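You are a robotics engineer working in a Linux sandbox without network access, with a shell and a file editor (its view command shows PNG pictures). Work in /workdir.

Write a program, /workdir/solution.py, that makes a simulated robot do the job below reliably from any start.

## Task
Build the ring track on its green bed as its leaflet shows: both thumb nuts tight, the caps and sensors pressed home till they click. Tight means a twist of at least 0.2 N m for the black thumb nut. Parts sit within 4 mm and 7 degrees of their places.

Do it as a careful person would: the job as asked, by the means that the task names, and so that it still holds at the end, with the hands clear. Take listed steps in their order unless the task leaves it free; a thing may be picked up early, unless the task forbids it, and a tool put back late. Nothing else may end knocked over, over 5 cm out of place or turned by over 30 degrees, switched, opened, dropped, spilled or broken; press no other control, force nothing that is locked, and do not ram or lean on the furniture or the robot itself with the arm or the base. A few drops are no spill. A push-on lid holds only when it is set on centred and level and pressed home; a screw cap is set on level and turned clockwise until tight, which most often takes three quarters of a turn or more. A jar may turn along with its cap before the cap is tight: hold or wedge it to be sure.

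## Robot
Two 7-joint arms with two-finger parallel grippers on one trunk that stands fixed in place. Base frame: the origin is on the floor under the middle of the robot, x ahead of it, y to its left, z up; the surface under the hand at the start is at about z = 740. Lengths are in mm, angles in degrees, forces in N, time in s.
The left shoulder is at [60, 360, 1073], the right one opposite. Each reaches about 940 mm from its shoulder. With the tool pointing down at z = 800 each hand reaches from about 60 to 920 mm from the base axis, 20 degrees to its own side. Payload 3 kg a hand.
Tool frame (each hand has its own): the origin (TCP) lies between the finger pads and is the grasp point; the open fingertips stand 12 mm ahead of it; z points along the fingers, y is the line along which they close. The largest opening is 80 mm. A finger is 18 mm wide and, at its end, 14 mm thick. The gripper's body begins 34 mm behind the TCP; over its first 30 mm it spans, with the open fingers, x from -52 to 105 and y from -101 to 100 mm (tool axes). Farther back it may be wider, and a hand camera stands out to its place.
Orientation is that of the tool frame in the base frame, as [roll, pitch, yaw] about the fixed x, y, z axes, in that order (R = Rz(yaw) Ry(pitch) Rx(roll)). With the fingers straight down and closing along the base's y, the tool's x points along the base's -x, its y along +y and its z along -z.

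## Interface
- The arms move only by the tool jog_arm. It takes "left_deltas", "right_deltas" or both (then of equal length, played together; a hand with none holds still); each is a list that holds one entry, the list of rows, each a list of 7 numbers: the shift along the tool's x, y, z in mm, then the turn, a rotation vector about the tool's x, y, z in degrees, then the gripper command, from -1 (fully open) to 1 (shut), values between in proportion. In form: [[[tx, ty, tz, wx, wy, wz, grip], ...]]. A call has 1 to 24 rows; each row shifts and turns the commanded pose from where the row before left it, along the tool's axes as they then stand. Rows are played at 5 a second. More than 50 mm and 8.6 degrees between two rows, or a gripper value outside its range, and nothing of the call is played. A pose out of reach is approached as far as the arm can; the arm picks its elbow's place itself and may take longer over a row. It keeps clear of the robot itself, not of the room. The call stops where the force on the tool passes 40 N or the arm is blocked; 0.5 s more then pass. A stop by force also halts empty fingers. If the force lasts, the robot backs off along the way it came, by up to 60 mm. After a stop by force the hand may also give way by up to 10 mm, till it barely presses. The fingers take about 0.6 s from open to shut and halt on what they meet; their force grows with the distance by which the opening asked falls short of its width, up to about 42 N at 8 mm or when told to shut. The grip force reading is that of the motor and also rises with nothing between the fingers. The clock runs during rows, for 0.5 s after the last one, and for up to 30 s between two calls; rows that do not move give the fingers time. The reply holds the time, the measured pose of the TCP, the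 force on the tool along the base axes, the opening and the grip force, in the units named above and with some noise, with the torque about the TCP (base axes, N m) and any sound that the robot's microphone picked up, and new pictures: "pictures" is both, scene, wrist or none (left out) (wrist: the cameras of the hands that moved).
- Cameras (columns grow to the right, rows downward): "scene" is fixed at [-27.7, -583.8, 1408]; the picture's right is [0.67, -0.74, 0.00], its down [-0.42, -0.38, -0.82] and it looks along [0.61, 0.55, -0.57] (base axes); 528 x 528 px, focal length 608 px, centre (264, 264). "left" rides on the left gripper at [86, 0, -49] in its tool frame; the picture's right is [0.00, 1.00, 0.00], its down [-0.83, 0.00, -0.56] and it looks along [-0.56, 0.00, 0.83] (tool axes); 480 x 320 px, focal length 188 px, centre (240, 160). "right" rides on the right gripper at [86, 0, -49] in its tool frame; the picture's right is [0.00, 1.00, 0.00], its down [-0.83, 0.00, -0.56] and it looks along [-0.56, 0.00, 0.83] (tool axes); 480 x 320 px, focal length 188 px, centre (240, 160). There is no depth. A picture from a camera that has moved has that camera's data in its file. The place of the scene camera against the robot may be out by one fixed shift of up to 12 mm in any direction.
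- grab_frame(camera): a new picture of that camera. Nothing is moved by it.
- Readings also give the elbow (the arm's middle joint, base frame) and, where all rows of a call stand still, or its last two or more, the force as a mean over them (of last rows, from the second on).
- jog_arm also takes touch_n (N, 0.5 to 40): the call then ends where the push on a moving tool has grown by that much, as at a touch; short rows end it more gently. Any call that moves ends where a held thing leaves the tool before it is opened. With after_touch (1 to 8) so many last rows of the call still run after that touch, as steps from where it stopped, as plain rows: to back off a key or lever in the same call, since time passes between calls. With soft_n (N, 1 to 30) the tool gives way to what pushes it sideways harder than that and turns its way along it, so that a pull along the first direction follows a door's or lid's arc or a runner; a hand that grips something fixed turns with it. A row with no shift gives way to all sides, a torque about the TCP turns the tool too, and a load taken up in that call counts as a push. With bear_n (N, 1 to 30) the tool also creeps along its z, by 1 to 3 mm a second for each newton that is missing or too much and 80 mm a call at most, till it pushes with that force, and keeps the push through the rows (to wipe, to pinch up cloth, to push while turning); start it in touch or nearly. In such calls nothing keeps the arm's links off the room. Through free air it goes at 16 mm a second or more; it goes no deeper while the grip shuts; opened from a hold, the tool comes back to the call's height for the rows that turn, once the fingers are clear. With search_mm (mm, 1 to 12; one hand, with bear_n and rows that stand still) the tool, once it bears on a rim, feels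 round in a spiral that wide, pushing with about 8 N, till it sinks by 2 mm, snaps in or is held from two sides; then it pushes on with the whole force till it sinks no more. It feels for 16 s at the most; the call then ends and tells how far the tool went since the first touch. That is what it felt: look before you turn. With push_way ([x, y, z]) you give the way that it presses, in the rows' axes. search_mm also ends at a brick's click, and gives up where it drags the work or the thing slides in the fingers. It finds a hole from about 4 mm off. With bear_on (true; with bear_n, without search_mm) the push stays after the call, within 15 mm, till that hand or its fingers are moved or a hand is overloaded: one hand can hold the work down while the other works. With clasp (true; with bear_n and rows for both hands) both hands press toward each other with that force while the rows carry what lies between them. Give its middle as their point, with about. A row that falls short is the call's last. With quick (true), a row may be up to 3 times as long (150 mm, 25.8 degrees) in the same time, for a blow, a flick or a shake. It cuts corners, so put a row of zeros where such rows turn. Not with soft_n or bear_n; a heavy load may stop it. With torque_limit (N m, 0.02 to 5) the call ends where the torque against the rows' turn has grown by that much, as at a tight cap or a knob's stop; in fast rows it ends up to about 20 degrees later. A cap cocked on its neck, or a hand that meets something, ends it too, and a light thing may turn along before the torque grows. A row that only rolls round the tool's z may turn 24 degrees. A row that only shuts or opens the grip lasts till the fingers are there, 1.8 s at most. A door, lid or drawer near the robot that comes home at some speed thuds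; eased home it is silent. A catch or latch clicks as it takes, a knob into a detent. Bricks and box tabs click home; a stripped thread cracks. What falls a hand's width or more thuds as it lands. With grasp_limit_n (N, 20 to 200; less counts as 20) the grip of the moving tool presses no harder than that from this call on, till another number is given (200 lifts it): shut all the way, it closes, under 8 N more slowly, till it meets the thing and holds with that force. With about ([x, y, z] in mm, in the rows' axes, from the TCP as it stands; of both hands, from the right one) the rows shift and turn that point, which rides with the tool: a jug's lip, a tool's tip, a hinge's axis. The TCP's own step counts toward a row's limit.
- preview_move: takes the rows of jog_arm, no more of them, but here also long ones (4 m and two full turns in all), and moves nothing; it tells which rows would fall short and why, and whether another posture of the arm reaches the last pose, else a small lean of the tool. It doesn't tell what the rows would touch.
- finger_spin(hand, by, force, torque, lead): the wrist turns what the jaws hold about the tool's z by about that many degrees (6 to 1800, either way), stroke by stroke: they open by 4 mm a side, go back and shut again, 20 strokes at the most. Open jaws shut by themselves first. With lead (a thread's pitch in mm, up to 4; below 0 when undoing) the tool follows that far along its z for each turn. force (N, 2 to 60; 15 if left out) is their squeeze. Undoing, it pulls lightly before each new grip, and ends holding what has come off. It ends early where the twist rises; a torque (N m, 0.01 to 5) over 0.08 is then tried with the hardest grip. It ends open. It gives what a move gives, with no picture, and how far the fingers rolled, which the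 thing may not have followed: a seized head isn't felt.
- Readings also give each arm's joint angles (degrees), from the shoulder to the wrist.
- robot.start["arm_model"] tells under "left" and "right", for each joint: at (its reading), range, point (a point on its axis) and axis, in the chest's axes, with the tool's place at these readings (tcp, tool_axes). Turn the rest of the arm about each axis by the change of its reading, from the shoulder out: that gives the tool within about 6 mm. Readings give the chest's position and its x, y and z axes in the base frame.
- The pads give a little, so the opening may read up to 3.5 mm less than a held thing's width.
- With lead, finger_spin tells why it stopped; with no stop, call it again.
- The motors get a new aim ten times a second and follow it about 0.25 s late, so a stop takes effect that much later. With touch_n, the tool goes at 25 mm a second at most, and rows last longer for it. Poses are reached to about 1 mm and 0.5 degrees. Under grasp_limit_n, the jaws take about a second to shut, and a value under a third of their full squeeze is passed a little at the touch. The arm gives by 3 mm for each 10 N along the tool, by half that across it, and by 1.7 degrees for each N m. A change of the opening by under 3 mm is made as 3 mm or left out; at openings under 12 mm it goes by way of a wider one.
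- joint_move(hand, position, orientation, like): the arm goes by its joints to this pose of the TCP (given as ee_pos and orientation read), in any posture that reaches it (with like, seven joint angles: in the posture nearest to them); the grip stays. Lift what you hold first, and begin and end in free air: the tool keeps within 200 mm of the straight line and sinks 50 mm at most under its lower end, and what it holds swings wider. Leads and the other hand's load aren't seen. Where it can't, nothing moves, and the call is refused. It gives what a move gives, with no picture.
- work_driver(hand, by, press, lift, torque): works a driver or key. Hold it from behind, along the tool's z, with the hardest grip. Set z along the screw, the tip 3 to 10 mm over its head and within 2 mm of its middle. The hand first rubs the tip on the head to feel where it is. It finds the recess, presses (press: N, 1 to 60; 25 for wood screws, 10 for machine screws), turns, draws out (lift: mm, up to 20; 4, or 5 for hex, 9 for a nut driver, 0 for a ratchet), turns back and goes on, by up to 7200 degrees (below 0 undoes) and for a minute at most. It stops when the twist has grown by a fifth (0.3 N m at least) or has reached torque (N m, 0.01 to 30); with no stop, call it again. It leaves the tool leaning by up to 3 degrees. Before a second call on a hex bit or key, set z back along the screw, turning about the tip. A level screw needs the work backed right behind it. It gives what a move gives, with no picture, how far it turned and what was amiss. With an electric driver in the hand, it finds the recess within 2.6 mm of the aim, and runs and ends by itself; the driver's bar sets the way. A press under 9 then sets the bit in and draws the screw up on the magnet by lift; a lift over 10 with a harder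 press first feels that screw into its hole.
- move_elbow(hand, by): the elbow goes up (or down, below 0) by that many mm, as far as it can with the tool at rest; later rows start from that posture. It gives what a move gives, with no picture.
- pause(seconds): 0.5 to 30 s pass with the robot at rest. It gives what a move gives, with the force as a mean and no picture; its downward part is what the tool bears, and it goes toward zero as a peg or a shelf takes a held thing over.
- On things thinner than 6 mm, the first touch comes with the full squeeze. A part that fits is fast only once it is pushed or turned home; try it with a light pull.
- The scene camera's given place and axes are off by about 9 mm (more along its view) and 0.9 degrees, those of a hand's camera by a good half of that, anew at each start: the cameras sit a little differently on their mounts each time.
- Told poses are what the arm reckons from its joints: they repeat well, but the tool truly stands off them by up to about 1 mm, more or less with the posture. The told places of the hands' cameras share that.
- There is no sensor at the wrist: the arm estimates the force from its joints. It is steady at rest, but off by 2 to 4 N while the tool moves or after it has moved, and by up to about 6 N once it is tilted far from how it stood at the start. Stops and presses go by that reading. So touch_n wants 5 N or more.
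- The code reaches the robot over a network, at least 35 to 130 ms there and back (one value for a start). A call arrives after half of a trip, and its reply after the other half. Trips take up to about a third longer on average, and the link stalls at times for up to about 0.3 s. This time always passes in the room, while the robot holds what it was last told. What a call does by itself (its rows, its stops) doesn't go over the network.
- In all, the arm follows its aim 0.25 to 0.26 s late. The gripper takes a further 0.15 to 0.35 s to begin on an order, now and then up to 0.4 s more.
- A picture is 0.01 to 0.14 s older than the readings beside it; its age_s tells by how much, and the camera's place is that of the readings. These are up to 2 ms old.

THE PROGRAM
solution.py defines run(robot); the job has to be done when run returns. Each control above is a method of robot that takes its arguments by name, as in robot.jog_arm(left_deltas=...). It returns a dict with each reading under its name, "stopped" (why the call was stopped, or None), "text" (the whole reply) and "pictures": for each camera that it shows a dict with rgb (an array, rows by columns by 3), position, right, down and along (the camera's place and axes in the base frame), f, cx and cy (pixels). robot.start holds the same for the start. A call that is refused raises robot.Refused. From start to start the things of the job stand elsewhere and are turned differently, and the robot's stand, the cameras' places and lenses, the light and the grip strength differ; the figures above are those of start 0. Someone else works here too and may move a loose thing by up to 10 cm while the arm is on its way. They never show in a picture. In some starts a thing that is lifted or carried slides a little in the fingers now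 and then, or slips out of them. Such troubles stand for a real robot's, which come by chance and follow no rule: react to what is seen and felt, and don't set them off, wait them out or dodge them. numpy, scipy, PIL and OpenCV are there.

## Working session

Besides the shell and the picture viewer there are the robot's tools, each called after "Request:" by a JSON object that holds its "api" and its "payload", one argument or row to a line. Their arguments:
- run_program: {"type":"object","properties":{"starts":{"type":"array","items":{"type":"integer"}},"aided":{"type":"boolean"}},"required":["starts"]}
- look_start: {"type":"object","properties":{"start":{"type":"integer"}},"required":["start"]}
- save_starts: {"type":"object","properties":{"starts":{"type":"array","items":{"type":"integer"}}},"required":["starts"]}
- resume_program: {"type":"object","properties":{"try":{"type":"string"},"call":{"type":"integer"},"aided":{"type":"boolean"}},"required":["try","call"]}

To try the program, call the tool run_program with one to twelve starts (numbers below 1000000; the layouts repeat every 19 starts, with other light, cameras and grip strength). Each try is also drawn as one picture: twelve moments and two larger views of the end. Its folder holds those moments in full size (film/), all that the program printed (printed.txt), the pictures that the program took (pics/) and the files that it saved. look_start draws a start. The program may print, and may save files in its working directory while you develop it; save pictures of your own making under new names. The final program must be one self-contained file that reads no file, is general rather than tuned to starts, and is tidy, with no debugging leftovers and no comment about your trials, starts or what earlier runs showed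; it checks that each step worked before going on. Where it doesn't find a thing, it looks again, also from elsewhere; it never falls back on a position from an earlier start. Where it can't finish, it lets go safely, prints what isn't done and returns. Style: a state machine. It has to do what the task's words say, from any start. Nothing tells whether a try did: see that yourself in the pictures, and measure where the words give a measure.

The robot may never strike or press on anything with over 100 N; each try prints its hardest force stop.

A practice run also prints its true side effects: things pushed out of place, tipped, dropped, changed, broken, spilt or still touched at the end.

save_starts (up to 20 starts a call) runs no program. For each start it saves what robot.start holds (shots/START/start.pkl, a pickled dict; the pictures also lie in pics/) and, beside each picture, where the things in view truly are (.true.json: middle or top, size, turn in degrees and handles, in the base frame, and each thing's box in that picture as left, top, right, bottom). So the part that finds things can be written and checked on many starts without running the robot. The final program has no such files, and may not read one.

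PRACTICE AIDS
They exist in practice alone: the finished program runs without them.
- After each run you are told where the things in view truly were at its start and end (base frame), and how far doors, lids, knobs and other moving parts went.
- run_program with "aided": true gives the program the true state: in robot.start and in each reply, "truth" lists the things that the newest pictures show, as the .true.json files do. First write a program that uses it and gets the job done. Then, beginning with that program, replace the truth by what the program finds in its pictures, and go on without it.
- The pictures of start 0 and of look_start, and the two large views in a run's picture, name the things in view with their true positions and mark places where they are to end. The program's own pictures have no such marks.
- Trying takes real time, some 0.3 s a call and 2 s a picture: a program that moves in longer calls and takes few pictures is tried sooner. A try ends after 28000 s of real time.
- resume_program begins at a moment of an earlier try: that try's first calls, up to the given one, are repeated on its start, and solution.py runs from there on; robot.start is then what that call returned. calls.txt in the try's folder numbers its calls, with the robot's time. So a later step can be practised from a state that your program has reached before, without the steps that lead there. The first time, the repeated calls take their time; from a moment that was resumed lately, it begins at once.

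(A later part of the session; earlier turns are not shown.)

```bash
cd /workdir && cat src/a_geometry.py src/b_models.py
```

```text
import collections
import contextlib
import copy
import enum
import functools
import itertools
import math
import operator
import re
from dataclasses import dataclass, replace

import cv2
import numpy as np
from scipy import ndimage
from scipy.spatial.transform import Rotation

# ----------------------------------------------------------------------------------------------
# Poses (4 x 4 matrices, mm and degrees)
# ----------------------------------------------------------------------------------------------

UP = np.array([0.0, 0.0, 1.0])
inv = np.linalg.inv
norm = np.linalg.norm
by_first = operator.itemgetter(0)


def shift(x=0.0, y=0.0, z=0.0):
    pose = np.eye(4)
    pose[:3, 3] = x, y, z
    return pose


def turn(x=0.0, y=0.0, z=0.0):
    """The turn by a rotation vector."""
    pose = np.eye(4)
    pose[:3, :3] = cv2.Rodrigues(np.radians([x, y, z]))[0]
    return pose


def nudge(six):
    return shift(*six[:3]) @ turn(*six[3:])


def carry(pose, points):
    return np.asarray(points, float) @ pose[:3, :3].T + pose[:3, 3]


def turn_of(pose):
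    return Rotation.from_matrix(pose[:3, :3]).as_rotvec(degrees=True)


def heading(vector):
    return math.degrees(math.atan2(vector[1], vector[0]))


def wrap(angle, period=360.0):
    return (angle + period / 2) % period - period / 2


def angle_between(a, b):
    return math.degrees(math.atan2(norm(np.cross(a, b)), np.dot(a, b)))


def unit(vectors):
    return vectors / np.maximum(norm(vectors, axis=-1, keepdims=True), 1e-9)


def gap(a, b):
    """Distance and angle between two poses."""
    return norm(a[:3, 3] - b[:3, 3]), norm(turn_of(inv(a) @ b))


# ----------------------------------------------------------------------------------------------
# Shapes
# ----------------------------------------------------------------------------------------------

class Solid:
    """A convex body between two rings of points. A mark is a flat one: a hole in a face."""

    def __init__(self, low, high, paint, mark=False):
        self.low, self.high, self.paint, self.mark = low, high, paint, mark
        self.corners = np.vstack([low, high])
        self.middle = self.corners.mean(0)
        cap = np.cross(low[len(low) // 3] - low[0], low[-(len(low) // 3)] - low[0])
        sides = np.cross(np.roll(low, -1, 0) - low, high - low)
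        self.normals = unit(np.vstack([sides, -cap, cap]))
        self.offsets = (self.normals * np.vstack([low, low[0], high[0]])).sum(1)

    def moved(self, pose):
        return Solid(carry(pose, self.low), carry(pose, self.high), self.paint, self.mark)

    def edges(self):
        """Each edge as its two ends and the normals of its two faces."""
        count = len(self.low)
        for i in range(count):
            after = (i + 1) % count
            if self.mark:
                yield self.high[i], self.high[after], self.normals[-1], self.normals[-1] * 0.5
                continue
            yield self.high[i], self.high[after], self.normals[i], self.normals[-1]
            yield self.low[i], self.low[after], self.normals[i], self.normals[-2]
            yield self.low[i], self.high[i], self.normals[i], self.normals[(i - 1) % count]

    def points(self):
        """Points strewn along its edges."""
        return np.vstack([np.linspace(a, b, min(math.ceil(norm(b - a) / 4), 60), endpoint=False)
                          for a, b, _, _ in self.edges()])

    def distance(self, points):
        """A lower bound of the points' distance; below zero inside."""
        return (points @ self.normals.T - self.offsets).max(1)

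    def hides(self, eye, points, margin):
        """Whether this body, grown by margin, lies between the eye and each point."""
        outside = self.normals @ eye - self.offsets - margin
        rate = (points - eye) @ self.normals.T
        rate[np.abs(rate) < 1e-9] = 1e-9
        crossing = -outside / rate
        enter = np.where(rate < 0, crossing, 0).max(1)
        leave = np.where(rate > 0, crossing, 1).min(1)
        return enter < leave


def prism(outline, bottom, top, paint, taper=1.0, mark=False):
    outline = np.array(outline, float)
    middle = outline.mean(0)
    upper = middle + (outline - middle) * taper
    level = np.ones(len(outline))
    return Solid(np.c_[outline, bottom * level], np.c_[upper, top * level], paint, mark)


def rectangle(x0, x1, y0, y1, radius=0.0):
    corners = [(x1 - radius, y1 - radius), (x0 + radius, y1 - radius),
               (x0 + radius, y0 + radius), (x1 - radius, y0 + radius)]
    if not radius:
        return corners
    return [(x + radius * math.cos(a), y + radius * math.sin(a))
            for k, (x, y) in enumerate(corners)
            for a in np.radians(90 * k + np.arange(0, 91, 30))]


def circle(diameter, x=0.0, y=0.0):
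    angles = np.radians(np.arange(0, 360, 15))
    return np.c_[x + diameter / 2 * np.cos(angles), y + diameter / 2 * np.sin(angles)]


def box(x0, x1, y0, y1, bottom, top, paint=None, radius=0.0):
    return prism(rectangle(x0, x1, y0, y1, radius), bottom, top, paint)


def block(length, width, bottom, top, paint=None, radius=0.0):
    return box(-length / 2, length / 2, -width / 2, width / 2, bottom, top, paint, radius)


def rod(diameter, bottom, top, paint=None, x=0.0, y=0.0, taper=1.0):
    return prism(circle(diameter, x, y), bottom, top, paint, taper)


def hole(outline, height):
    return prism(outline, height - 0.01, height, "hole", mark=True)


class Shape:
    """Solids that move together, with points strewn along their edges."""

    SPACING = 2.0

    def __init__(self, solids, creases=True):
        self.solids = list(solids)
        self.bodies = [solid for solid in self.solids if not solid.mark]
        self.corners = np.vstack([solid.corners for solid in self.bodies])
        self.middle = (self.corners.min(0) + self.corners.max(0)) / 2
        self.radius = norm(self.corners - self.middle, axis=1).max()
        rows = []
        for solid in self.solids:
            for a, b, one, other in solid.edges():
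                count = math.ceil(norm(b - a) / self.SPACING)
                step = (b - a) / count
                rows += [np.r_[a + (k + 0.5) * step, step, one, other] for k in range(count)]
        self.points, self.steps, self.one, self.other = np.split(np.array(rows), 4, axis=1)
        self.sharp = creases & ((self.one * self.other).sum(1) < 0.75)

    def seen_from(self, eye):
        """Indices of the edge points that show from the eye."""
        sight = eye - self.points
        one, other = (self.one * sight).sum(1) > 0, (self.other * sight).sum(1) > 0
        shown = np.flatnonzero((one ^ other) | (one & other & self.sharp))
        for solid in self.bodies:
            shown = shown[~solid.hides(eye, self.points[shown], -0.1)]
        return shown


# ----------------------------------------------------------------------------------------------
# The kit, as its leaflet shows it. The bed's frame lies on the table under its middle: x along
# the bed to the right, y toward the leaflet.
# ----------------------------------------------------------------------------------------------

TABLE_Z = 740.0
SLANT = 12.0
SLANT_UP = turn(y=SLANT)[:3, 2]


def socket(x, base, length):
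    """A slanted socket for a leaf spring that stands on a face (or hangs from it: length < 0)."""
    mouth = carry(shift(x, 0, base) @ turn(y=SLANT), block(14, 40.6, length - 1, length).high)
    foot = mouth - np.outer((mouth[:, 2] - base) / SLANT_UP[2], SLANT_UP)
    return Solid(foot, mouth, "dark") if length > 0 else Solid(mouth, foot, "dark")


BED = Shape([block(222.8, 62.8, 0, 18, "green", 4), block(14, 14, 18, 74.7, "dark"),
             rod(8, 18, 46, "steel", -94), rod(8, 18, 46, "steel", 94),
             socket(-60.8, 18, 28.8), socket(45.2, 18, 28.8)]
            + [solid for x in (-70, 70) for y in (-39.7, 39.7)
               for solid in (box(x - 10, x + 10, y - 8.3, y + 8.3, 0, 3.3, "green"),
                             rod(9, 3.3, 6.5, "dark", x, y))])
BED_OUTLINE = Shape([solid for solid in BED.solids if solid.paint == "green"], creases=False)
RACK = Shape([block(45, 186, 0, 22, "wood", 2), hole(circle(12, 0, 29), 22),
              hole(circle(12, 0, 72), 22)])
RACK_SLOTS = [shift(0, y, 6) @ turn(y=tilt) for tilt in (0, 5, -5) for y in (-71, -23)]
COIL = Shape([block(37.6, 37.6, 0, 3, "dark", 2), block(34, 34, 3, 37, "copper", 4),
              block(37.6, 37.6, 37, 40, "dark", 2), hole(rectangle(-7.5, 7.5, -7.5, 7.5), 40)])
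SPRING = Shape([Solid(block(1.4, 27, 0, 1).low, block(3, 30, 0, 2.5).high, "yellow"),
                block(3, 30, 2.5, 65.5, "yellow"),
                Solid(block(3, 30, 0, 65.5).high, block(1.4, 27, 0, 68).high, "yellow")])
WEIGHT = Shape([rod(29.2, 0, 18, "brass"), hole(circle(9), 18),
                hole(circle(9), 0).moved(turn(x=180))])
CAP = Shape([rod(17.6, 0, 9, "dark"), rod(17.6, 9, 12.6, "dark", taper=0.84),
             hole(circle(8), 0).moved(turn(x=180))])
CARRIER = Shape([block(139.4, 41.4, 18.3, 27.3, "red"), socket(-53, 18.3, -17.3),
                 socket(53, 18.3, -17.3), box(-17.6, 3.6, -12.5, 12.5, 4.5, 18.3, "dark"),
                 rod(8, 27.3, 54.5, "steel", -36, 10), rod(8, 27.3, 54.5, "steel", 36, 10)])


def through(outline, height):
    """The two mouths of a hole through a plate."""
    mirrored = (np.array(outline) * [1, -1])[::-1]
    return [hole(outline, height), hole(mirrored, 0).moved(turn(x=180))]


CHUTE = Shape([block(220, 44, 0, 9.6, "grey"), rod(6, 9.6, 20, "steel", 97.5, -12),
               rod(6, 9.6, 20, "steel", 97.5, 12)]
              + through(circle(8.2, -38, 10), 9.6) + through(circle(8.2, 34, 10), 9.6))
RAIL = Shape([block(184.4, 40, 0, 9, "blue", 3)]
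             + through(circle(8.2, -28.5, 10), 9) + through(circle(8.2, 43.5, 10), 9)
             + through(circle(11.6, -78.5, -8), 9) + through(circle(11.6, 78.5, -8), 9)
             + through(rectangle(-59.5, 59.5, -12.7, -9), 9))
NUT = Shape([rod(15, 0, 8, "dark"), rod(25.4, 8, 17.5, "dark")] + through(circle(8), 17.5))
STOP = Shape([block(22, 42, 0, 13.8, "white", 2)]
             + through(circle(6, 0, -12), 13.8) + through(circle(6, 0, 12), 13.8))
SENSOR = Shape([rod(11.8, 0, 8, "steel"), rod(16, 8, 28, "orange"), rod(7.7, 28, 33, "dark")])
ROLLER = Shape([rod(23.5, 0, 14, "dark"), hole(circle(10), 14)])
TAPE = Shape([block(19, 640, -2, -1, "yellow")])
LEAFLET = Shape([Solid(box(-210, 210, 0, 190, 0, 1).low, box(-210, 210, 132, 140, 0, 265).high, None)])

# The bench that the bed is bolted to: its free top, and the pillar, the back board and the
# neighbouring workplace that stand round it.
BENCH_LOW, BENCH_HIGH = (-356, -213), (490, 300)
SURROUNDS = Shape([box(-600, -375, -20, 500, -50, 700), box(-400, 800, 362, 450, 0, 700),
                   box(520, 800, 125, 400, 0, 280), box(570, 800, -225, 125, 0, 70)])


@dataclass(eq=False)
class Kind:
    """A kind of part.

    twins are the moves that leave it as it is, and ways_up the turns with which it can lie, from
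    the usual one to the farthest from that. A pinch is a place for the TCP, closing along y, with
    its width and cost; handles are pinches that will do only to move the part aside."""
    name: str
    shape: Shape
    paint: str
    twins: list
    ways_up: list
    pinches: list = ()
    handles: list = ()

    @property
    def long(self):
        return self.shape.radius > 60

    @property
    def plate(self):
        return np.ptp(self.shape.corners[:, 0]) < 6

    @property
    def round(self):
        return len(self.twins) > 8

    def tilt_between(self, a, b):
        """By how much it has to be tipped to get from one pose to the other."""
        return min(angle_between((a @ twin)[2, :3], b[2, :3]) for twin in self.twins)

    def lying(self, spot, way_up):
        """Its pose when it lies that way up, with its middle over the spot."""
        corners = carry(way_up, self.shape.corners)
        x, y, _ = carry(way_up, self.shape.middle)
        return spot @ shift(-x, -y, -corners[:, 2].min()) @ way_up


@dataclass(eq=False)
class Thing:
    """A thing on the bench. One that has strayed may lie any way up, or askew on something."""
    kind: Kind
    pose: np.ndarray
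    strayed: bool = False

    @property
    def middle(self):
        return carry(self.pose, self.kind.shape.middle)

    @property
    def corners(self):
        return carry(self.pose, self.kind.shape.corners)

    @property
    def flat(self):
        return self.kind.plate and abs(self.pose[2, 0]) > 0.985

    @property
    def face_down(self):
        """Whether it is a long part that only two hands can turn the right way up."""
        return self.kind.long and self.pose[2, 2] < -0.85


def bodies_of(things):
    return [(solid, thing.pose) for thing in things for solid in thing.kind.shape.bodies]


def spins(step, height=None):
    """Turns about z; with a height, also those of a part that high when it is turned over."""
    twins = [turn(z=angle) for angle in range(0, 360, step)]
    return twins + ([shift(z=height) @ turn(x=180) @ twin for twin in twins] if height else [])


def pinches_at(distances, height, width):
    """Pinches across a long part, at these distances to either side of its middle."""
    return [(shift(x, 0, height), width, 6 * (x / 100) ** 2 + abs(x) / 50)
            for x in sorted({side * distance for distance in distances for side in (-1, 1)})]


def fixture(name, shape, paint=None):
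    return Kind(name, shape, paint, [UPRIGHT], [UPRIGHT])


UPRIGHT, OVER, ON_SIDE, ON_EDGE = turn(), turn(x=180), turn(y=90), turn(x=90)
KINDS = {kind.name: kind for kind in [
    Kind("coil", COIL, "copper", spins(90, 40), [UPRIGHT, ON_SIDE], [(shift(z=37), 38, 0)]),
    Kind("spring", SPRING, "yellow", spins(180, 68), [ON_SIDE, ON_EDGE, UPRIGHT],
         [(shift(z=59) @ turn(z=90), 3, 0), (shift(z=57), 30, 6), (shift(z=47), 30, 8)],
         [(shift(z=34), 30, 0), (shift(z=34) @ turn(z=90), 3, 0), (shift(z=34) @ turn(x=90), 68, 3)]),
    Kind("weight", WEIGHT, "brass", spins(15, 18), [UPRIGHT, ON_SIDE], [(shift(z=16), 29, 0)],
         [(shift(z=9) @ turn(x=90), 18, 3)]),
    Kind("cap", CAP, "dark", spins(15), [UPRIGHT, ON_SIDE, OVER], [(shift(z=5), 17.5, 0)],
         [(shift(z=6.3) @ turn(x=90), 12.6, 3)]),
    Kind("carrier", CARRIER, "red", [UPRIGHT], [UPRIGHT, ON_EDGE, turn(x=-90), turn(x=134)],
         pinches_at(range(0, 60, 14), 27, 42),
         [(shift(x, 10, 44) @ turn(z=90), 8, 5) for x in (-36, 36)]),
    Kind("chute", CHUTE, "grey", [UPRIGHT], [UPRIGHT, turn(y=-2.8) @ OVER],
         pinches_at(range(0, 61, 15), 5, 44), pinches_at((75, 88, 100), 5, 44)),
    Kind("rail", RAIL, "blue", [UPRIGHT], [UPRIGHT, OVER],
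         pinches_at(range(0, 61, 15), 5, 40), pinches_at((72, 83), 5, 40)),
    Kind("nut", NUT, "dark", spins(15), [UPRIGHT, turn(y=57), ON_SIDE, OVER],
         [(shift(z=14), 25.5, 0)], [(shift(z=8.7) @ turn(x=90), 17.5, 3)]),
    Kind("stop", STOP, "white", spins(180, 13.8), [UPRIGHT, ON_SIDE, ON_EDGE],
         [(shift(z=6.9), 42, 0), (shift(z=6.9) @ turn(z=90), 22, 0.5)],
         [(shift(z=6.9) @ turn(x=90), 13.8, 3)]),
    Kind("sensor", SENSOR, "orange", spins(15), [ON_SIDE, UPRIGHT],
         [(shift(z=24), 15.6, 1), (shift(z=18), 15.6, 0)],
         [(shift(z=16.5) @ turn(x=90), 33, 3), (shift(z=10), 15.6, 0)]),
    Kind("roller", ROLLER, "dark", spins(15), [UPRIGHT]),
    fixture("bed", BED, "green"), fixture("rack", RACK, "wood"), fixture("leaflet", LEAFLET),
    fixture("tape", TAPE), fixture("surrounds", SURROUNDS)]}
```

```bash
cd /workdir && cat src/c_vision.py src/d_finder.py
```

```text
# ----------------------------------------------------------------------------------------------
# Pictures
# ----------------------------------------------------------------------------------------------

# Each paint's brightness, red and blue against the table's (logarithms), as one or two ranges.
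PAINTS = {
    "blue": [((-1.6, 0.3), (-0.7, -0.1), (0.33, 1.1))],
    "brass": [((-1.8, 0.6), (0.08, 0.36), (-1.7, -0.48))],
    "copper": [((-1.6, -0.3), (0.26, 0.85), (-1.1, -0.15))],
    "dark": [((-3.2, -0.5), (-0.15, 0.1), (0.025, 0.26)), ((-3.4, -1.0), (-0.15, 0.3), (-0.2, 0.26))],
    "green": [((-1.6, 0.0), (-0.9, -0.2), (-0.25, 0.15))],
    "grey": [((-0.6, 0.8), (-0.11, -0.01), (0.052, 0.19))],
    "hole": [((-3.8, -0.6), (-1.5, 2.0), (-2.0, 2.0))],
    "orange": [((-1.9, 0.4), (0.27, 0.8), (-0.95, -0.16))],
    "red": [((-1.6, 0.1), (0.65, 1.8), (-0.38, 0.15))],
    "steel": [((-1.1, 0.8), (-0.12, 0.1), (0.025, 0.19))],
    "table": [((-0.9, 0.35), (-0.035, 0.035), (-0.05, 0.04))],
    "white": [((-0.5, 0.8), (-0.08, 0.01), (0.03, 0.14))],
    "wood": [((-1.2, 0.2), (0.08, 0.28), (-0.46, -0.12))],
    "yellow": [((-1.5, 0.5), (0.03, 0.24), (-1.2, -0.38))],
}
ALIKE = {"brass": ["yellow"], "yellow": ["brass"], "copper": ["orange"], "orange": ["copper"],
         "white": ["grey", "steel"], "grey": ["white", "steel"], "steel": ["grey", "white"]}


def finger_solids(width):
    tip = box(-9.5, 9.5, 0, 14, -10, 12)
    shank = Solid(box(-11, 11, 8, 28, -42, 0).low, box(-10, 10, 3, 15, -42, -5).high, None)
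    return [solid.moved(turn(z=side) @ shift(y=width / 2))
            for side in (0, 180) for solid in (tip, shank)]


def tones(rgb):
    logs = np.log(rgb + 6.0)
    return np.stack([np.log(rgb.mean(-1) + 6.0), logs[..., 0] - logs[..., 1],
                     logs[..., 2] - logs[..., 1]], -1)


def blur(image, sigma):
    return cv2.GaussianBlur(np.asarray(image, np.float32), (0, 0), sigma)


def read(image, pixels, interpolation=cv2.INTER_LINEAR):
    """The image's values at a two-dimensional array of pixels."""
    pixels = pixels.astype(np.float32)
    return cv2.remap(image, pixels[..., 0], pixels[..., 1], interpolation,
                     borderMode=cv2.BORDER_REPLICATE)


@dataclass
class Camera:
    """A hand camera: its pose on the tool, and the tone that the table has in it."""
    mount: np.ndarray
    table_tone: np.ndarray = None


class View:
    """A hand camera's picture with the pose that it was taken from."""

    def __init__(self, picture, camera, tool, width):
        self.rgb, self.camera, self.tool, self.width = picture["rgb"], camera, tool, width
        self.focal = picture["f"]
        self.centre = np.array([picture["cx"], picture["cy"]]) - 0.5
        self.size = np.array(self.rgb.shape[1::-1])
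        self.soft = blur(self.rgb, 0.6)
        self._tones, self._open, self._paints = None, None, {}

    @property
    def pose(self):
        return self.tool @ self.camera.mount

    def pixels(self, points):
        """Where points that are given in the camera's frame show."""
        return points[..., :2] / np.maximum(points[..., 2:], 1.0) * self.focal + self.centre

    def project(self, points):
        return self.pixels(carry(inv(self.pose), points))

    def ground(self, pixels, height):
        """Where the rays through these pixels meet a level."""
        flat = (np.asarray(pixels, float) - self.centre) / self.focal
        pose = self.pose
        rays = flat @ pose[:3, :2].T + pose[:3, 2]
        return pose[:3, 3] + rays * (height - pose[2, 3]) / np.minimum(rays[..., 2:], -1e-3)

    def outline(self, solid, pose):
        """The outline in the picture of a solid with that pose in the camera's frame."""
        corners = carry(pose, solid.corners)
        ahead, behind = corners[corners[:, 2] > 8], corners[corners[:, 2] <= 8]
        if len(ahead) and len(behind):
            a, b = ahead[:, None], behind[None]
            cuts = a + (b - a) * (a[..., 2:] - 8) / (a[..., 2:] - b[..., 2:])
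            ahead = np.vstack([ahead, cuts.reshape(-1, 3)])
        if not len(ahead):
            return np.full((3, 2), -10.0)
        return cv2.convexHull(self.pixels(ahead).astype(np.float32))[:, 0]

    def cover(self, bodies, grow=0):
        """The mask of what these (solid, pose) pairs cover."""
        mask = np.zeros(self.rgb.shape[:2], np.uint8)
        to_camera = inv(self.pose)
        for solid, pose in bodies:
            outline = self.outline(solid, to_camera @ pose)
            cv2.fillConvexPoly(mask, np.round(outline * 16).astype(np.int32), 1, shift=4)
        return cv2.dilate(mask, np.ones((2 * grow + 1,) * 2, np.uint8)) > 0

    @property
    def open(self):
        """The mask of what the hand itself doesn't hide."""
        if self._open is None:
            own = finger_solids(self.width + 2) + [box(-22, 22, -101, 101, -100, -36)]
            self._open = ~self.cover([(solid, self.tool) for solid in own], 3)
            self._open[[0, -1]] = self._open[:, [0, -1]] = False
        return self._open

    @property
    def tones(self):
        """Each pixel's tone against that of the table around it."""
        if self._tones is None:
            tone = tones(self.soft) - self.camera.table_tone
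            small = cv2.resize(tone, None, fx=0.25, fy=0.25, interpolation=cv2.INTER_AREA)
            around = np.zeros_like(small)
            for spread, sigma in (((0.5, 0.04, 0.04), 16), ((0.25, 0.025, 0.025), 7)):
                weight = np.exp(-0.5 * (((small - around) / spread) ** 2).sum(-1))
                weight *= self.open[2::4, 2::4]
                around = ((blur(small * weight[..., None], sigma) + 0.01 * around)
                          / (blur(weight, sigma)[..., None] + 0.01))
            self._tones = (tone - cv2.resize(around, tuple(self.size))).astype(np.float32)
        return self._tones

    def paint(self, name):
        """How much each pixel looks like that paint, from 0 to 1."""
        if name not in self._paints:
            margins = [(np.minimum(self.tones - low, high - self.tones) / (high - low)).min(-1)
                       for low, high in np.array(PAINTS[name], np.float32).transpose(0, 2, 1)]
            self._paints[name] = np.clip(0.5 + 5 * np.max(margins, 0), 0, 1)
        return self._paints[name]

    def edge_points(self, shape, pose, screens=()):
        """The shape's visible edge points: indices, pixels, normals and weights.

        The pose is in the camera's frame; screens are (solid, pose) pairs that may hide it."""
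        shown = shape.seen_from(inv(pose)[:3, 3])
        pixels = self.pixels(carry(pose, shape.points[shown]))
        shown = shown[((pixels > 4) & (pixels < self.size - 5)).all(1)]
        shown = shown[carry(pose, shape.points[shown])[:, 2] > 15]
        for solid, place in [(s, self.tool) for s in finger_solids(self.width + 2)] + list(screens):
            to_solid = inv(place) @ self.pose
            points = carry(to_solid @ pose, shape.points[shown])
            shown = shown[~solid.hides(to_solid[:3, 3], points, 1.0 if place is self.tool else -0.5)]
        pixels = self.pixels(carry(pose, shape.points[shown]))
        along = self.pixels(carry(pose, shape.points[shown] + shape.steps[shown])) - pixels
        weights = np.minimum(norm(along, axis=1) / 3, 1)
        return shown, pixels, unit(along)[:, ::-1] * [-1, 1], weights

    def find_edges(self, pixels, normals, reach):
        """How far along each normal the likeliest edge lies, and how distinct it is."""
        if not len(pixels):
            return np.zeros(0), np.zeros(0)
        steps = np.arange(-reach - 1, reach + 1.01, 0.5)
        line = pixels[:, None] + steps[:, None] * normals[:, None]
        along = (normals[:, ::-1] * [1.2, -1.2])[:, None]
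        profile = sum(read(self.soft, line + k * along, cv2.INTER_CUBIC) for k in (-1, 0, 1)) / 3
        slope = norm(profile[:, 2:] - profile[:, :-2], axis=2)
        steps, before, here, after = steps[2:-2], slope[:, :-2], slope[:, 1:-1], slope[:, 2:]
        score = np.minimum(here, 25) * np.exp(-(steps / reach) ** 2)
        score *= (here >= before) & (here > after)
        best = np.arange(len(pixels)), score.argmax(1)
        before, here, after = before[best], here[best], after[best]
        strength = np.clip((here - 2.5) / 8, 0, 1) * (score[best] > 0)
        peak = 0.25 * (before - after) / np.minimum(before - 2 * here + after, -1e-6)
        return np.where(strength > 0, steps[best[1]] + peak, 0), strength


def fit_edges(shots, place, spread, reaches=(4, 3, 2, 2, 1.5), screens=(), start=None):
    """Lay shapes on the edges in pictures.

    shots are (view, shape) pairs; place(x) gives each shape's pose in its camera's frame; spread
    tells how far from zero each x may be expected. Returns x and the share of edges found."""
    spread = np.array(spread, float)
    x = np.zeros(len(spread)) if start is None else start
    for reach in reaches:
        matches, weights, total = [], [], 1e-6
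        for (view, shape), pose in zip(shots, place(x)):
            shown, pixels, normals, weight = view.edge_points(shape, pose, screens)
            offsets, strength = view.find_edges(pixels, normals, reach)
            matches.append((view, shape.points[shown], pixels + offsets[:, None] * normals, normals))
            weights.append(weight * strength)
            total += weight.sum()
        weights = np.concatenate(weights)

        def misses(values):
            return np.concatenate([((view.pixels(carry(pose, points)) - found) * normals).sum(1)
                                   for (view, points, found, normals), pose
                                   in zip(matches, place(values))])

        miss = misses(x)
        slopes = np.array([(misses(x + d) - miss) / 1e-3 for d in np.eye(len(x)) * 1e-3]).T
        step = np.zeros(len(x))
        for scale in (reach / 2, reach / 3, reach / 4, reach / 4):
            weight = weights / (1 + ((miss + slopes @ step) / scale) ** 2) ** 2
            step = -np.linalg.solve(slopes.T @ (slopes * weight[:, None]) + np.diag(spread ** -2),
                                    slopes.T @ (weight * miss) + x / spread ** 2)
        x = x + step
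    return x, (weights * (np.abs(miss + slopes @ step) < 0.8)).sum() / total


class Grid:
    """A level map of the table, on which what several pictures show is laid together."""

    def __init__(self, frame, low, high, cell):
        self.frame, self.low, self.cell = frame, np.array(low, float), cell
        self.x, self.y = np.meshgrid(*(np.arange(a, b, cell) for a, b in zip(low, high)))

    def points(self, height):
        return carry(self.frame, np.stack([self.x, self.y, np.full(self.x.shape, height)], -1))

    def place(self, column, row, yaw=0.0):
        return self.frame @ shift(*(self.low + self.cell * np.array([column, row]))) @ turn(z=yaw)

    def gather(self, views, images, height, masks=None):
        """The images' mean on the level at that height, near and steep views counting most."""
        points = self.points(height)
        total, weights = np.zeros(self.x.shape), np.zeros(self.x.shape)
        for view, image, mask in zip(views, images, masks or [view.open for view in views]):
            pixels = view.project(points)
            sight = view.pose[:3, 3] - points
            weight = read(mask.astype(np.float32), pixels)
            weight = weight * (200 * sight[..., 2] / (sight ** 2).sum(-1)) ** 2
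            total += weight * read(image, pixels)
            weights += weight
        return (total / (weights + 0.01)).astype(np.float32)

    def shows(self, views, paint):
        """The mask of where any of the pictures shows that paint."""
        points = self.points(0)
        return np.max([read(view.paint(paint) * view.open, view.project(points)) for view in views], 0) > 0.6

    def best_rectangle(self, shares, length, width, yaws):
        """The pose of the rectangle that stands out most on a map, and by how much."""
        half = math.ceil((math.hypot(length, width) / 2 + 12) / self.cell)
        cells = np.stack(np.meshgrid(*[np.arange(-half, half + 1) * self.cell] * 2), -1)
        best = (-1.0, None)
        for yaw in yaws:
            beyond = (np.abs(cells @ turn(z=yaw)[:2, :2]) - [length / 2, width / 2]).max(-1)
            inside, rim = beyond < 0, (beyond > 2) & (beyond < 12)
            kernel = (inside / inside.sum() - rim / rim.sum()).astype(np.float32)
            scores = cv2.filter2D(shares, -1, kernel, borderType=cv2.BORDER_CONSTANT)
            _, score, _, (column, row) = cv2.minMaxLoc(scores)
            best = max(best, (score, self.place(column, row, yaw)), key=by_first)
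        return best


def learn_table_tone(views, frame, low, high):
    """Take the table's tone in a camera from what its pictures show of that patch."""
    points = Grid(frame, low, high, 6).points(0)
    seen = []
    for view in views:
        pixels = view.project(points)
        seen.append(read(tones(view.soft), pixels)[read(view.open.astype(np.float32), pixels) > 0.9])
    views[0].camera.table_tone = np.median(np.vstack(seen), 0)


def find_bed(views):
    """The bed's rough pose, or None."""
    grid = Grid(shift(z=TABLE_Z), (250, -500), (1050, 500), 4)
    green = grid.gather(views, [view.paint("green") for view in views], 15)
    score, pose = grid.best_rectangle(green, 226, 68, range(-130, -49, 4))
    return pose if score > 0.3 else None


def calibrate(views, bed):
    """Find how the camera sits on the tool from its pictures of the bare bed.

    Returns the camera's mount, the bed's pose and the share of edges found."""
    mount = views[0].camera.mount
    spread = np.array([5, 5, 5, 0.5, 0.5, 0.5, 15, 15, 1, 4.0])

    def bed_at(x):
        return bed @ shift(*x[6:9]) @ turn(z=x[9])

    def place(x):
        return [inv(view.tool @ mount @ nudge(x[:6])) @ bed_at(x) for view in views]

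    outlines = []
    for view in views:
        outline = copy.copy(view)
        outline.soft = np.dstack([blur(view.paint("green") * 120, 1.5)] * 3)
        outlines.append((outline, BED_OUTLINE))
    x, _ = fit_edges(outlines, place, spread, (24, 20, 16, 12, 9, 6))
    x, share = fit_edges([(view, BED) for view in views], place, spread,
                         (5, 4, 3, 3, 2, 2, 1.5), start=x)
    return mount @ nudge(x[:6]), bed_at(x), share


# How far a part's pose may be out: shifts and turns along level axes that head the way it does.
ON_LEVEL = (4, 4, 0.3, 0.2, 0.2, 12)
EDGE_ON = (3, 0.1, 0.4, 0.2, 4, 2)
NEAR_SEAT = (3, 2, 0.4, 1, 4, 2)
ASKEW = (4, 4, 4, 10, 10, 12)
SEATED = (2, 2, 3, 1, 1, 1)
IN_PLACE = (0.6, 0.6, 0.1, 0.05, 0.05, 0.2)


class Finder:
    """Finds parts in a few pictures. known are the things that may hide them or look like them."""

    def __init__(self, views, known):
        self.views, self.known = views, known
        self._evidence, self._hidden = {}, {}

    def evidence(self, view, paint):
        """Each pixel's word for (1) or against (-1) that paint; 0 where it can't tell."""
        if view not in self._hidden:
            self._hidden[view] = view.cover(bodies_of(self.known), 1)
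        if (view, paint) not in self._evidence:
            alike = [pair for pair in bodies_of(self.known) if pair[0].paint in ALIKE.get(paint, ())
                     or pair[0].paint in (paint, None)]
            word = view.paint(paint) - (1 - view.paint(paint)) * (0.4 + 0.6 * view.paint("table"))
            word[~view.open | view.cover(alike, 1) | (self._hidden[view] & (word < 0))] = 0
            self._evidence[view, paint] = word
        return self._evidence[view, paint]

    def match(self, view, kind, pose, reach):
        """The word for a part at each shift of up to reach pixels, the most that it could be
        without a shift, and the part's area."""
        to_camera, eye = inv(view.pose) @ pose, carry(inv(pose), view.pose[:3, 3])
        solids = [s for s in kind.shape.solids if not s.mark or s.normals[-1] @ eye > s.offsets[-1]]
        solids.sort(key=lambda s: (s.mark, round(carry(pose, s.middle)[2]), -norm(s.middle - eye)))
        outlines = [view.outline(solid, to_camera) for solid in solids]
        low = np.clip(np.vstack(outlines).min(0) - 6, 0, view.size - 2).astype(int)
        high = np.clip(np.vstack(outlines).max(0) + 7, low + 1, view.size).astype(int)
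        paints = sorted({solid.paint for solid in solids})
        labels = np.zeros((high - low)[::-1], np.uint8)
        for solid, outline in zip(solids, outlines):
            cv2.fillConvexPoly(labels, np.round((outline - low) * 16).astype(np.int32),
                               paints.index(solid.paint) + 1, shift=4)
        rim = (cv2.dilate(labels, np.ones((7, 7), np.uint8)) > 0) & (labels == 0)
        total, most = 0, 0
        for index, paint in enumerate(paints):
            window = np.pad(self.evidence(view, paint), reach)[low[1]:high[1] + 2 * reach,
                                                               low[0]:high[0] + 2 * reach]
            mask = labels == index + 1
            total = total + cv2.matchTemplate(window, mask.astype(np.float32), cv2.TM_CCORR)
            most += np.count_nonzero(window[reach:, reach:][:mask.shape[0], :mask.shape[1]][mask])
            if paint == kind.paint:
                total -= cv2.matchTemplate(np.maximum(window, 0), rim.astype(np.float32), cv2.TM_CCORR)
        return total, most, np.count_nonzero(labels)

    def best_views(self, kind, pose, count):
        """The nearest and steepest views of those that show most of a part."""
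        worth = []
        for view in self.views:
            _, most, area = self.match(view, kind, pose, 0)
            pixels = view.project(carry(pose, kind.shape.corners))
            framed = ((pixels > 0) & (pixels < view.size)).all(1).mean()
            sight = view.pose[:3, 3] - pose[:3, 3]
            worth.append((framed + 0.1) * (most / (area + 1) * sight[2] / (sight @ sight)) ** 2)
        order = np.argsort(worth)[::-1][:count]
        return [self.views[i] for i in order if worth[i] >= 0.1 * max(worth)]

    def likeness(self, views, kind, pose):
        total, most, area = np.sum([(t.item(), m, a) for t, m, a in
                                    (self.match(view, kind, pose, 0) for view in views)], 0)
        return total / (0.7 * most + 0.3 * area + 20)

    def misses(self, thing):
        """Whether the pictures give a good look at a thing's place, and show bare table there."""
        views = [view for view in self.views if norm(view.pose[:3, 3] - thing.middle) < 300]
        sums = np.array([(t.item(), m, a) for t, m, a in
                         (self.match(view, thing.kind, thing.pose, 0) for view in views)
                         if m > max(0.8 * a, 100)]).reshape(-1, 3).sum(0)
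        return sums[0] < -0.85 * sums[1]

    def slide(self, view, kind, pose, millimetres):
        """Shift a part on its level to where the picture shows it best."""
        middle = carry(pose, kind.shape.middle)
        reach = math.ceil(millimetres * view.focal / norm(middle - view.pose[:3, 3]))
        _, best, _, where = cv2.minMaxLoc(self.match(view, kind, pose, reach)[0])
        moved = view.ground(view.project(middle) + where - reach, middle[2])
        return best, shift(*(moved - middle)) @ pose

    def screens(self, point):
        """The known bodies that may hide a part at that point."""
        return bodies_of(thing for thing in self.known if thing.kind.paint
                         and norm(thing.middle - point) < thing.kind.shape.radius + 100)

    def refine(self, views, kind, pose, spread=ON_LEVEL, reaches=(4, 3, 2, 1.5)):
        """Lay a part on its edges. Returns how sure, and where."""
        middle = shift(*carry(pose, kind.shape.middle)) @ turn(z=heading(pose[:3, 0]))

        def at(x):
            return middle @ nudge(x) @ inv(middle) @ pose

        x, share = fit_edges([(view, kind.shape) for view in views],
                             lambda x: [inv(view.pose) @ at(x) for view in views],
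                             spread, reaches, self.screens(middle[:3, 3]))
        return (share + self.likeness(views, kind, at(x))) / 2, at(x)

    def follow(self, kind, pose, spread):
        """Find a part again near that pose. Returns how sure, and where."""
        views, most = self.best_views(kind, pose, 3), 2 * np.array(spread[:3])
        axes = turn(z=heading(pose[:3, 0]))[:3, :3]
        by = (self.slide(views[0], kind, pose, most.max())[1] - pose)[:3, 3] @ axes
        slid = shift(*axes @ np.clip(by, -most, most)) @ pose
        return max((self.refine(views, kind, start, spread) for start in (pose, slid)), key=by_first)

    def in_hand(self, kind, held, taken, doubt):
        """A part's pose on the tool, after how sure that is. It was last held so, and first taken
        so; that it has sunk, slid or swung since has to be surer by doubt."""
        view, to_camera = self.views[0], inv(self.views[0].camera.mount)
        screens = self.screens(carry(view.tool @ held, kind.shape.middle))
        down = unit(-view.tool[2, :3] * (1, 0, 1))

        def edge_length(pose):
            return view.edge_points(kind.shape, to_camera @ pose, screens)[3].sum() + 1

        def looks(pose):
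            return self.likeness([view], kind, view.tool @ pose)

        def refined(start, cost=0.0):
            x, share = fit_edges([(view, kind.shape)], lambda x: [to_camera @ slip(*x) @ start],
                                 (2, 0.6, 1.5, 0.5, 0.5, 0.5), (4, 3, 2, 1.5), screens)
            pose = slip(*x) @ start
            share *= min(edge_length(pose) / edge_length(held), 1)
            return (2 * share + max(looks(pose), 0)) / 3 - cost, pose

        def slip(sink, slide, swing, across=0.0, roll=0.0, twist=0.0):
            by = sink * down + slide * np.cross((0, 1, 0), down) + (0, across, 0)
            return shift(*by) @ turn(roll, swing, twist)

        starts = [(slip(sink, slide, swing) @ held, abs(slide) / 40 + abs(swing) / 400)
                  for sink in (-5, -2.5, 0, 2.5, 5, 7.5, 10) for slide in (-4, 0, 4)
                  for swing in (-24, -15, -7, 0, 7, 15, 24)]
        starts.sort(key=lambda start: start[1] - looks(start[0]))
        sure, pose = max(refined(held), refined(taken), key=by_first)
        other = max((refined(*start) for start in starts[:6]), key=by_first)
        if other[0] > max(sure + doubt, 0.38):
            return other
        return sure, pose if sure > 0.35 else held

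    def spots(self, kind, grid):
        """Places on the grid's level where the pictures show that kind's paint."""
        lying = kind.lying(np.eye(4), kind.ways_up[0])
        corners = carry(lying, np.vstack([solid.corners for solid in kind.shape.solids
                                          if solid.paint == kind.paint]))
        words = [self.evidence(view, kind.paint) for view in self.views]
        shares = grid.gather(self.views, [np.maximum(word, 0) for word in words],
                             0.7 * corners[:, 2].max(), [word != 0 for word in words])
        if kind.long:
            score, spot = grid.best_rectangle(shares, *np.ptp(corners, axis=0)[:2], range(0, 180, 3))
            return [spot] if score > 0.2 else []
        blobs = blur(shares, 5 / grid.cell) - 0.7 * blur(shares, 25 / grid.cell)
        peaks = (blobs > 0.15) & (blobs == ndimage.maximum_filter(blobs, int(30 / grid.cell)))
        cells = sorted(np.argwhere(peaks), key=lambda cell: -blobs[tuple(cell)])
        return [grid.place(column, row) for row, column in cells[:12]]

    def settle(self, kind, spot, ways_up):
        """The likeliest pose of such a part near the spot, after how sure that is."""
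        best = (-1.0, None)
        for way_up in ways_up:
            level = [twin for twin in kind.twins if (way_up @ twin @ inv(way_up))[2, 2] > 0.999]
            yaws = (0, 180) if kind.long else range(0, 360 // len(level), 15)
            poses = [kind.lying(spot @ turn(z=yaw), way_up) for yaw in yaws]
            views = self.best_views(kind, poses[0], 3)
            tries = [self.slide(views[0], kind, pose, min(0.7 * kind.shape.radius, 24)) for pose in poses]
            tries.sort(key=by_first, reverse=True)
            for _, pose in tries[:2]:
                if self.likeness(views, kind, pose) > 0.1:
                    best = max(best, self.refine(views, kind, pose), key=by_first)
        return best

    def climb(self, views, kind, pose):
        """Shift and tip a part for as long as that makes it cover its paint better."""
        best = self.likeness(views, kind, pose)
        sight = unit(carry(pose, kind.shape.middle) - views[0].pose[:3, 3])
        for size in (6, 6, 6, 3, 3, 1.5):
            angle = min(math.degrees(1.5 * size / kind.shape.radius), 4 * size)
            middle = shift(*kind.shape.middle)
            for sign, axis in itertools.product((1, -1), np.vstack([sight, np.eye(3)])):
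                for other in (shift(*sign * size * axis) @ pose,
                              pose @ middle @ turn(*sign * angle * axis) @ inv(middle)):
                    best, pose = max((best, pose), (self.likeness(views, kind, other), other), key=by_first)
        return pose

    def lean(self, kind, pose):
        """The likeliest pose of a part that leans on something near that one, after how sure that is."""
        views = self.best_views(kind, pose, 3)
        sure, pose = self.refine(views, kind, self.climb(views, kind, pose), ASKEW, (5, 4, 3, 2, 1.5))
        leaning = Thing(kind, pose)
        stands = propped(leaning, self.known, 3) and leaning.corners[:, 2].min() > TABLE_Z - 5
        return sure - 0.05 if stands else -1.0, pose

    def settle_anyhow(self, kind, spot):
        """Like settle, for a part that may lie any way up, or lean on something."""
        level = sorted((self.settle(kind, spot, [way_up]) for way_up in kind.ways_up), key=by_first)
        askew = [self.lean(kind, pose) for _, pose in level[-2:]
                 if pose is not None and propped(Thing(kind, pose), self.known, 12)]
        return max(level[-1:] + askew, key=by_first)

    def find(self, kinds, grids, strayed, enough):
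        """The parts of these kinds that lie on the grids' levels, the surest first."""
        guesses, found = [], []
        for kind, grid in itertools.product(kinds, grids):
            for spot in self.spots(kind, grid):
                lying = Thing(kind, kind.lying(spot, kind.ways_up[0]))
                if not strayed:
                    guesses.append((*self.settle(kind, spot, kind.ways_up[:1]), kind))
                elif grid is grids[0] or propped(lying, self.known, 5):
                    guesses.append((*self.settle_anyhow(kind, spot), kind))
        for sure, pose, kind in sorted(guesses, key=by_first, reverse=True):
            thing = Thing(kind, pose, strayed)
            if sure > enough and not any(overlap(thing, other) for other in found + self.known):
                found.append(thing)
        return found


def propped(thing, others, distance):
    """Whether a thing comes that near to one of the others."""
    points = carry(thing.pose, thing.kind.shape.points[::2])
    return any(solid.distance(carry(inv(pose), points)).min() < distance
               for solid, pose in bodies_of(other for other in others if norm(other.middle - thing.middle)
                                            < other.kind.shape.radius + thing.kind.shape.radius + distance))


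def overlap(a, b):
    """Whether two things can't both be where they are."""
    core = carry(a.pose, 0.7 * a.kind.shape.points[::5] + 0.3 * a.kind.shape.middle)
    core = carry(inv(b.pose), np.vstack([core, a.middle]))
    return (any(solid.distance(core).min() < -3 * a.kind.plate for solid in b.kind.shape.bodies)
            or a.kind is b.kind and norm(a.middle - b.middle) < 15)


def find_leaflet(views, bed):
    """The leaflet's pose, from the foot of the patch of table that it hides."""
    grid = Grid(bed, (-350, 40), (350, 300), 2)
    hidden = 1.0 - grid.shows(views, "table")
    x, y = np.meshgrid(np.arange(-230, 231, 2.0), np.arange(-60, 61, 2.0))
    best = (0.0, None)
    for yaw in range(-8, 9):
        along, back, _ = carry(turn(z=-yaw), np.stack([x, y, 0 * x], -1)).T
        inside = (np.abs(along) < 210) & (back > 0) & (back < 20)
        rim = (np.abs(along) < 226) & (back > -16) & (back < 20) & ~inside
        kernel = (inside / inside.sum() - rim / rim.sum()).T
        _, score, _, cell = cv2.minMaxLoc(cv2.filter2D(hidden, -1, kernel))
        best = max(best, (score, grid.place(*cell, yaw)), key=by_first)
    return best[1] if best[0] > 0.3 else None
```

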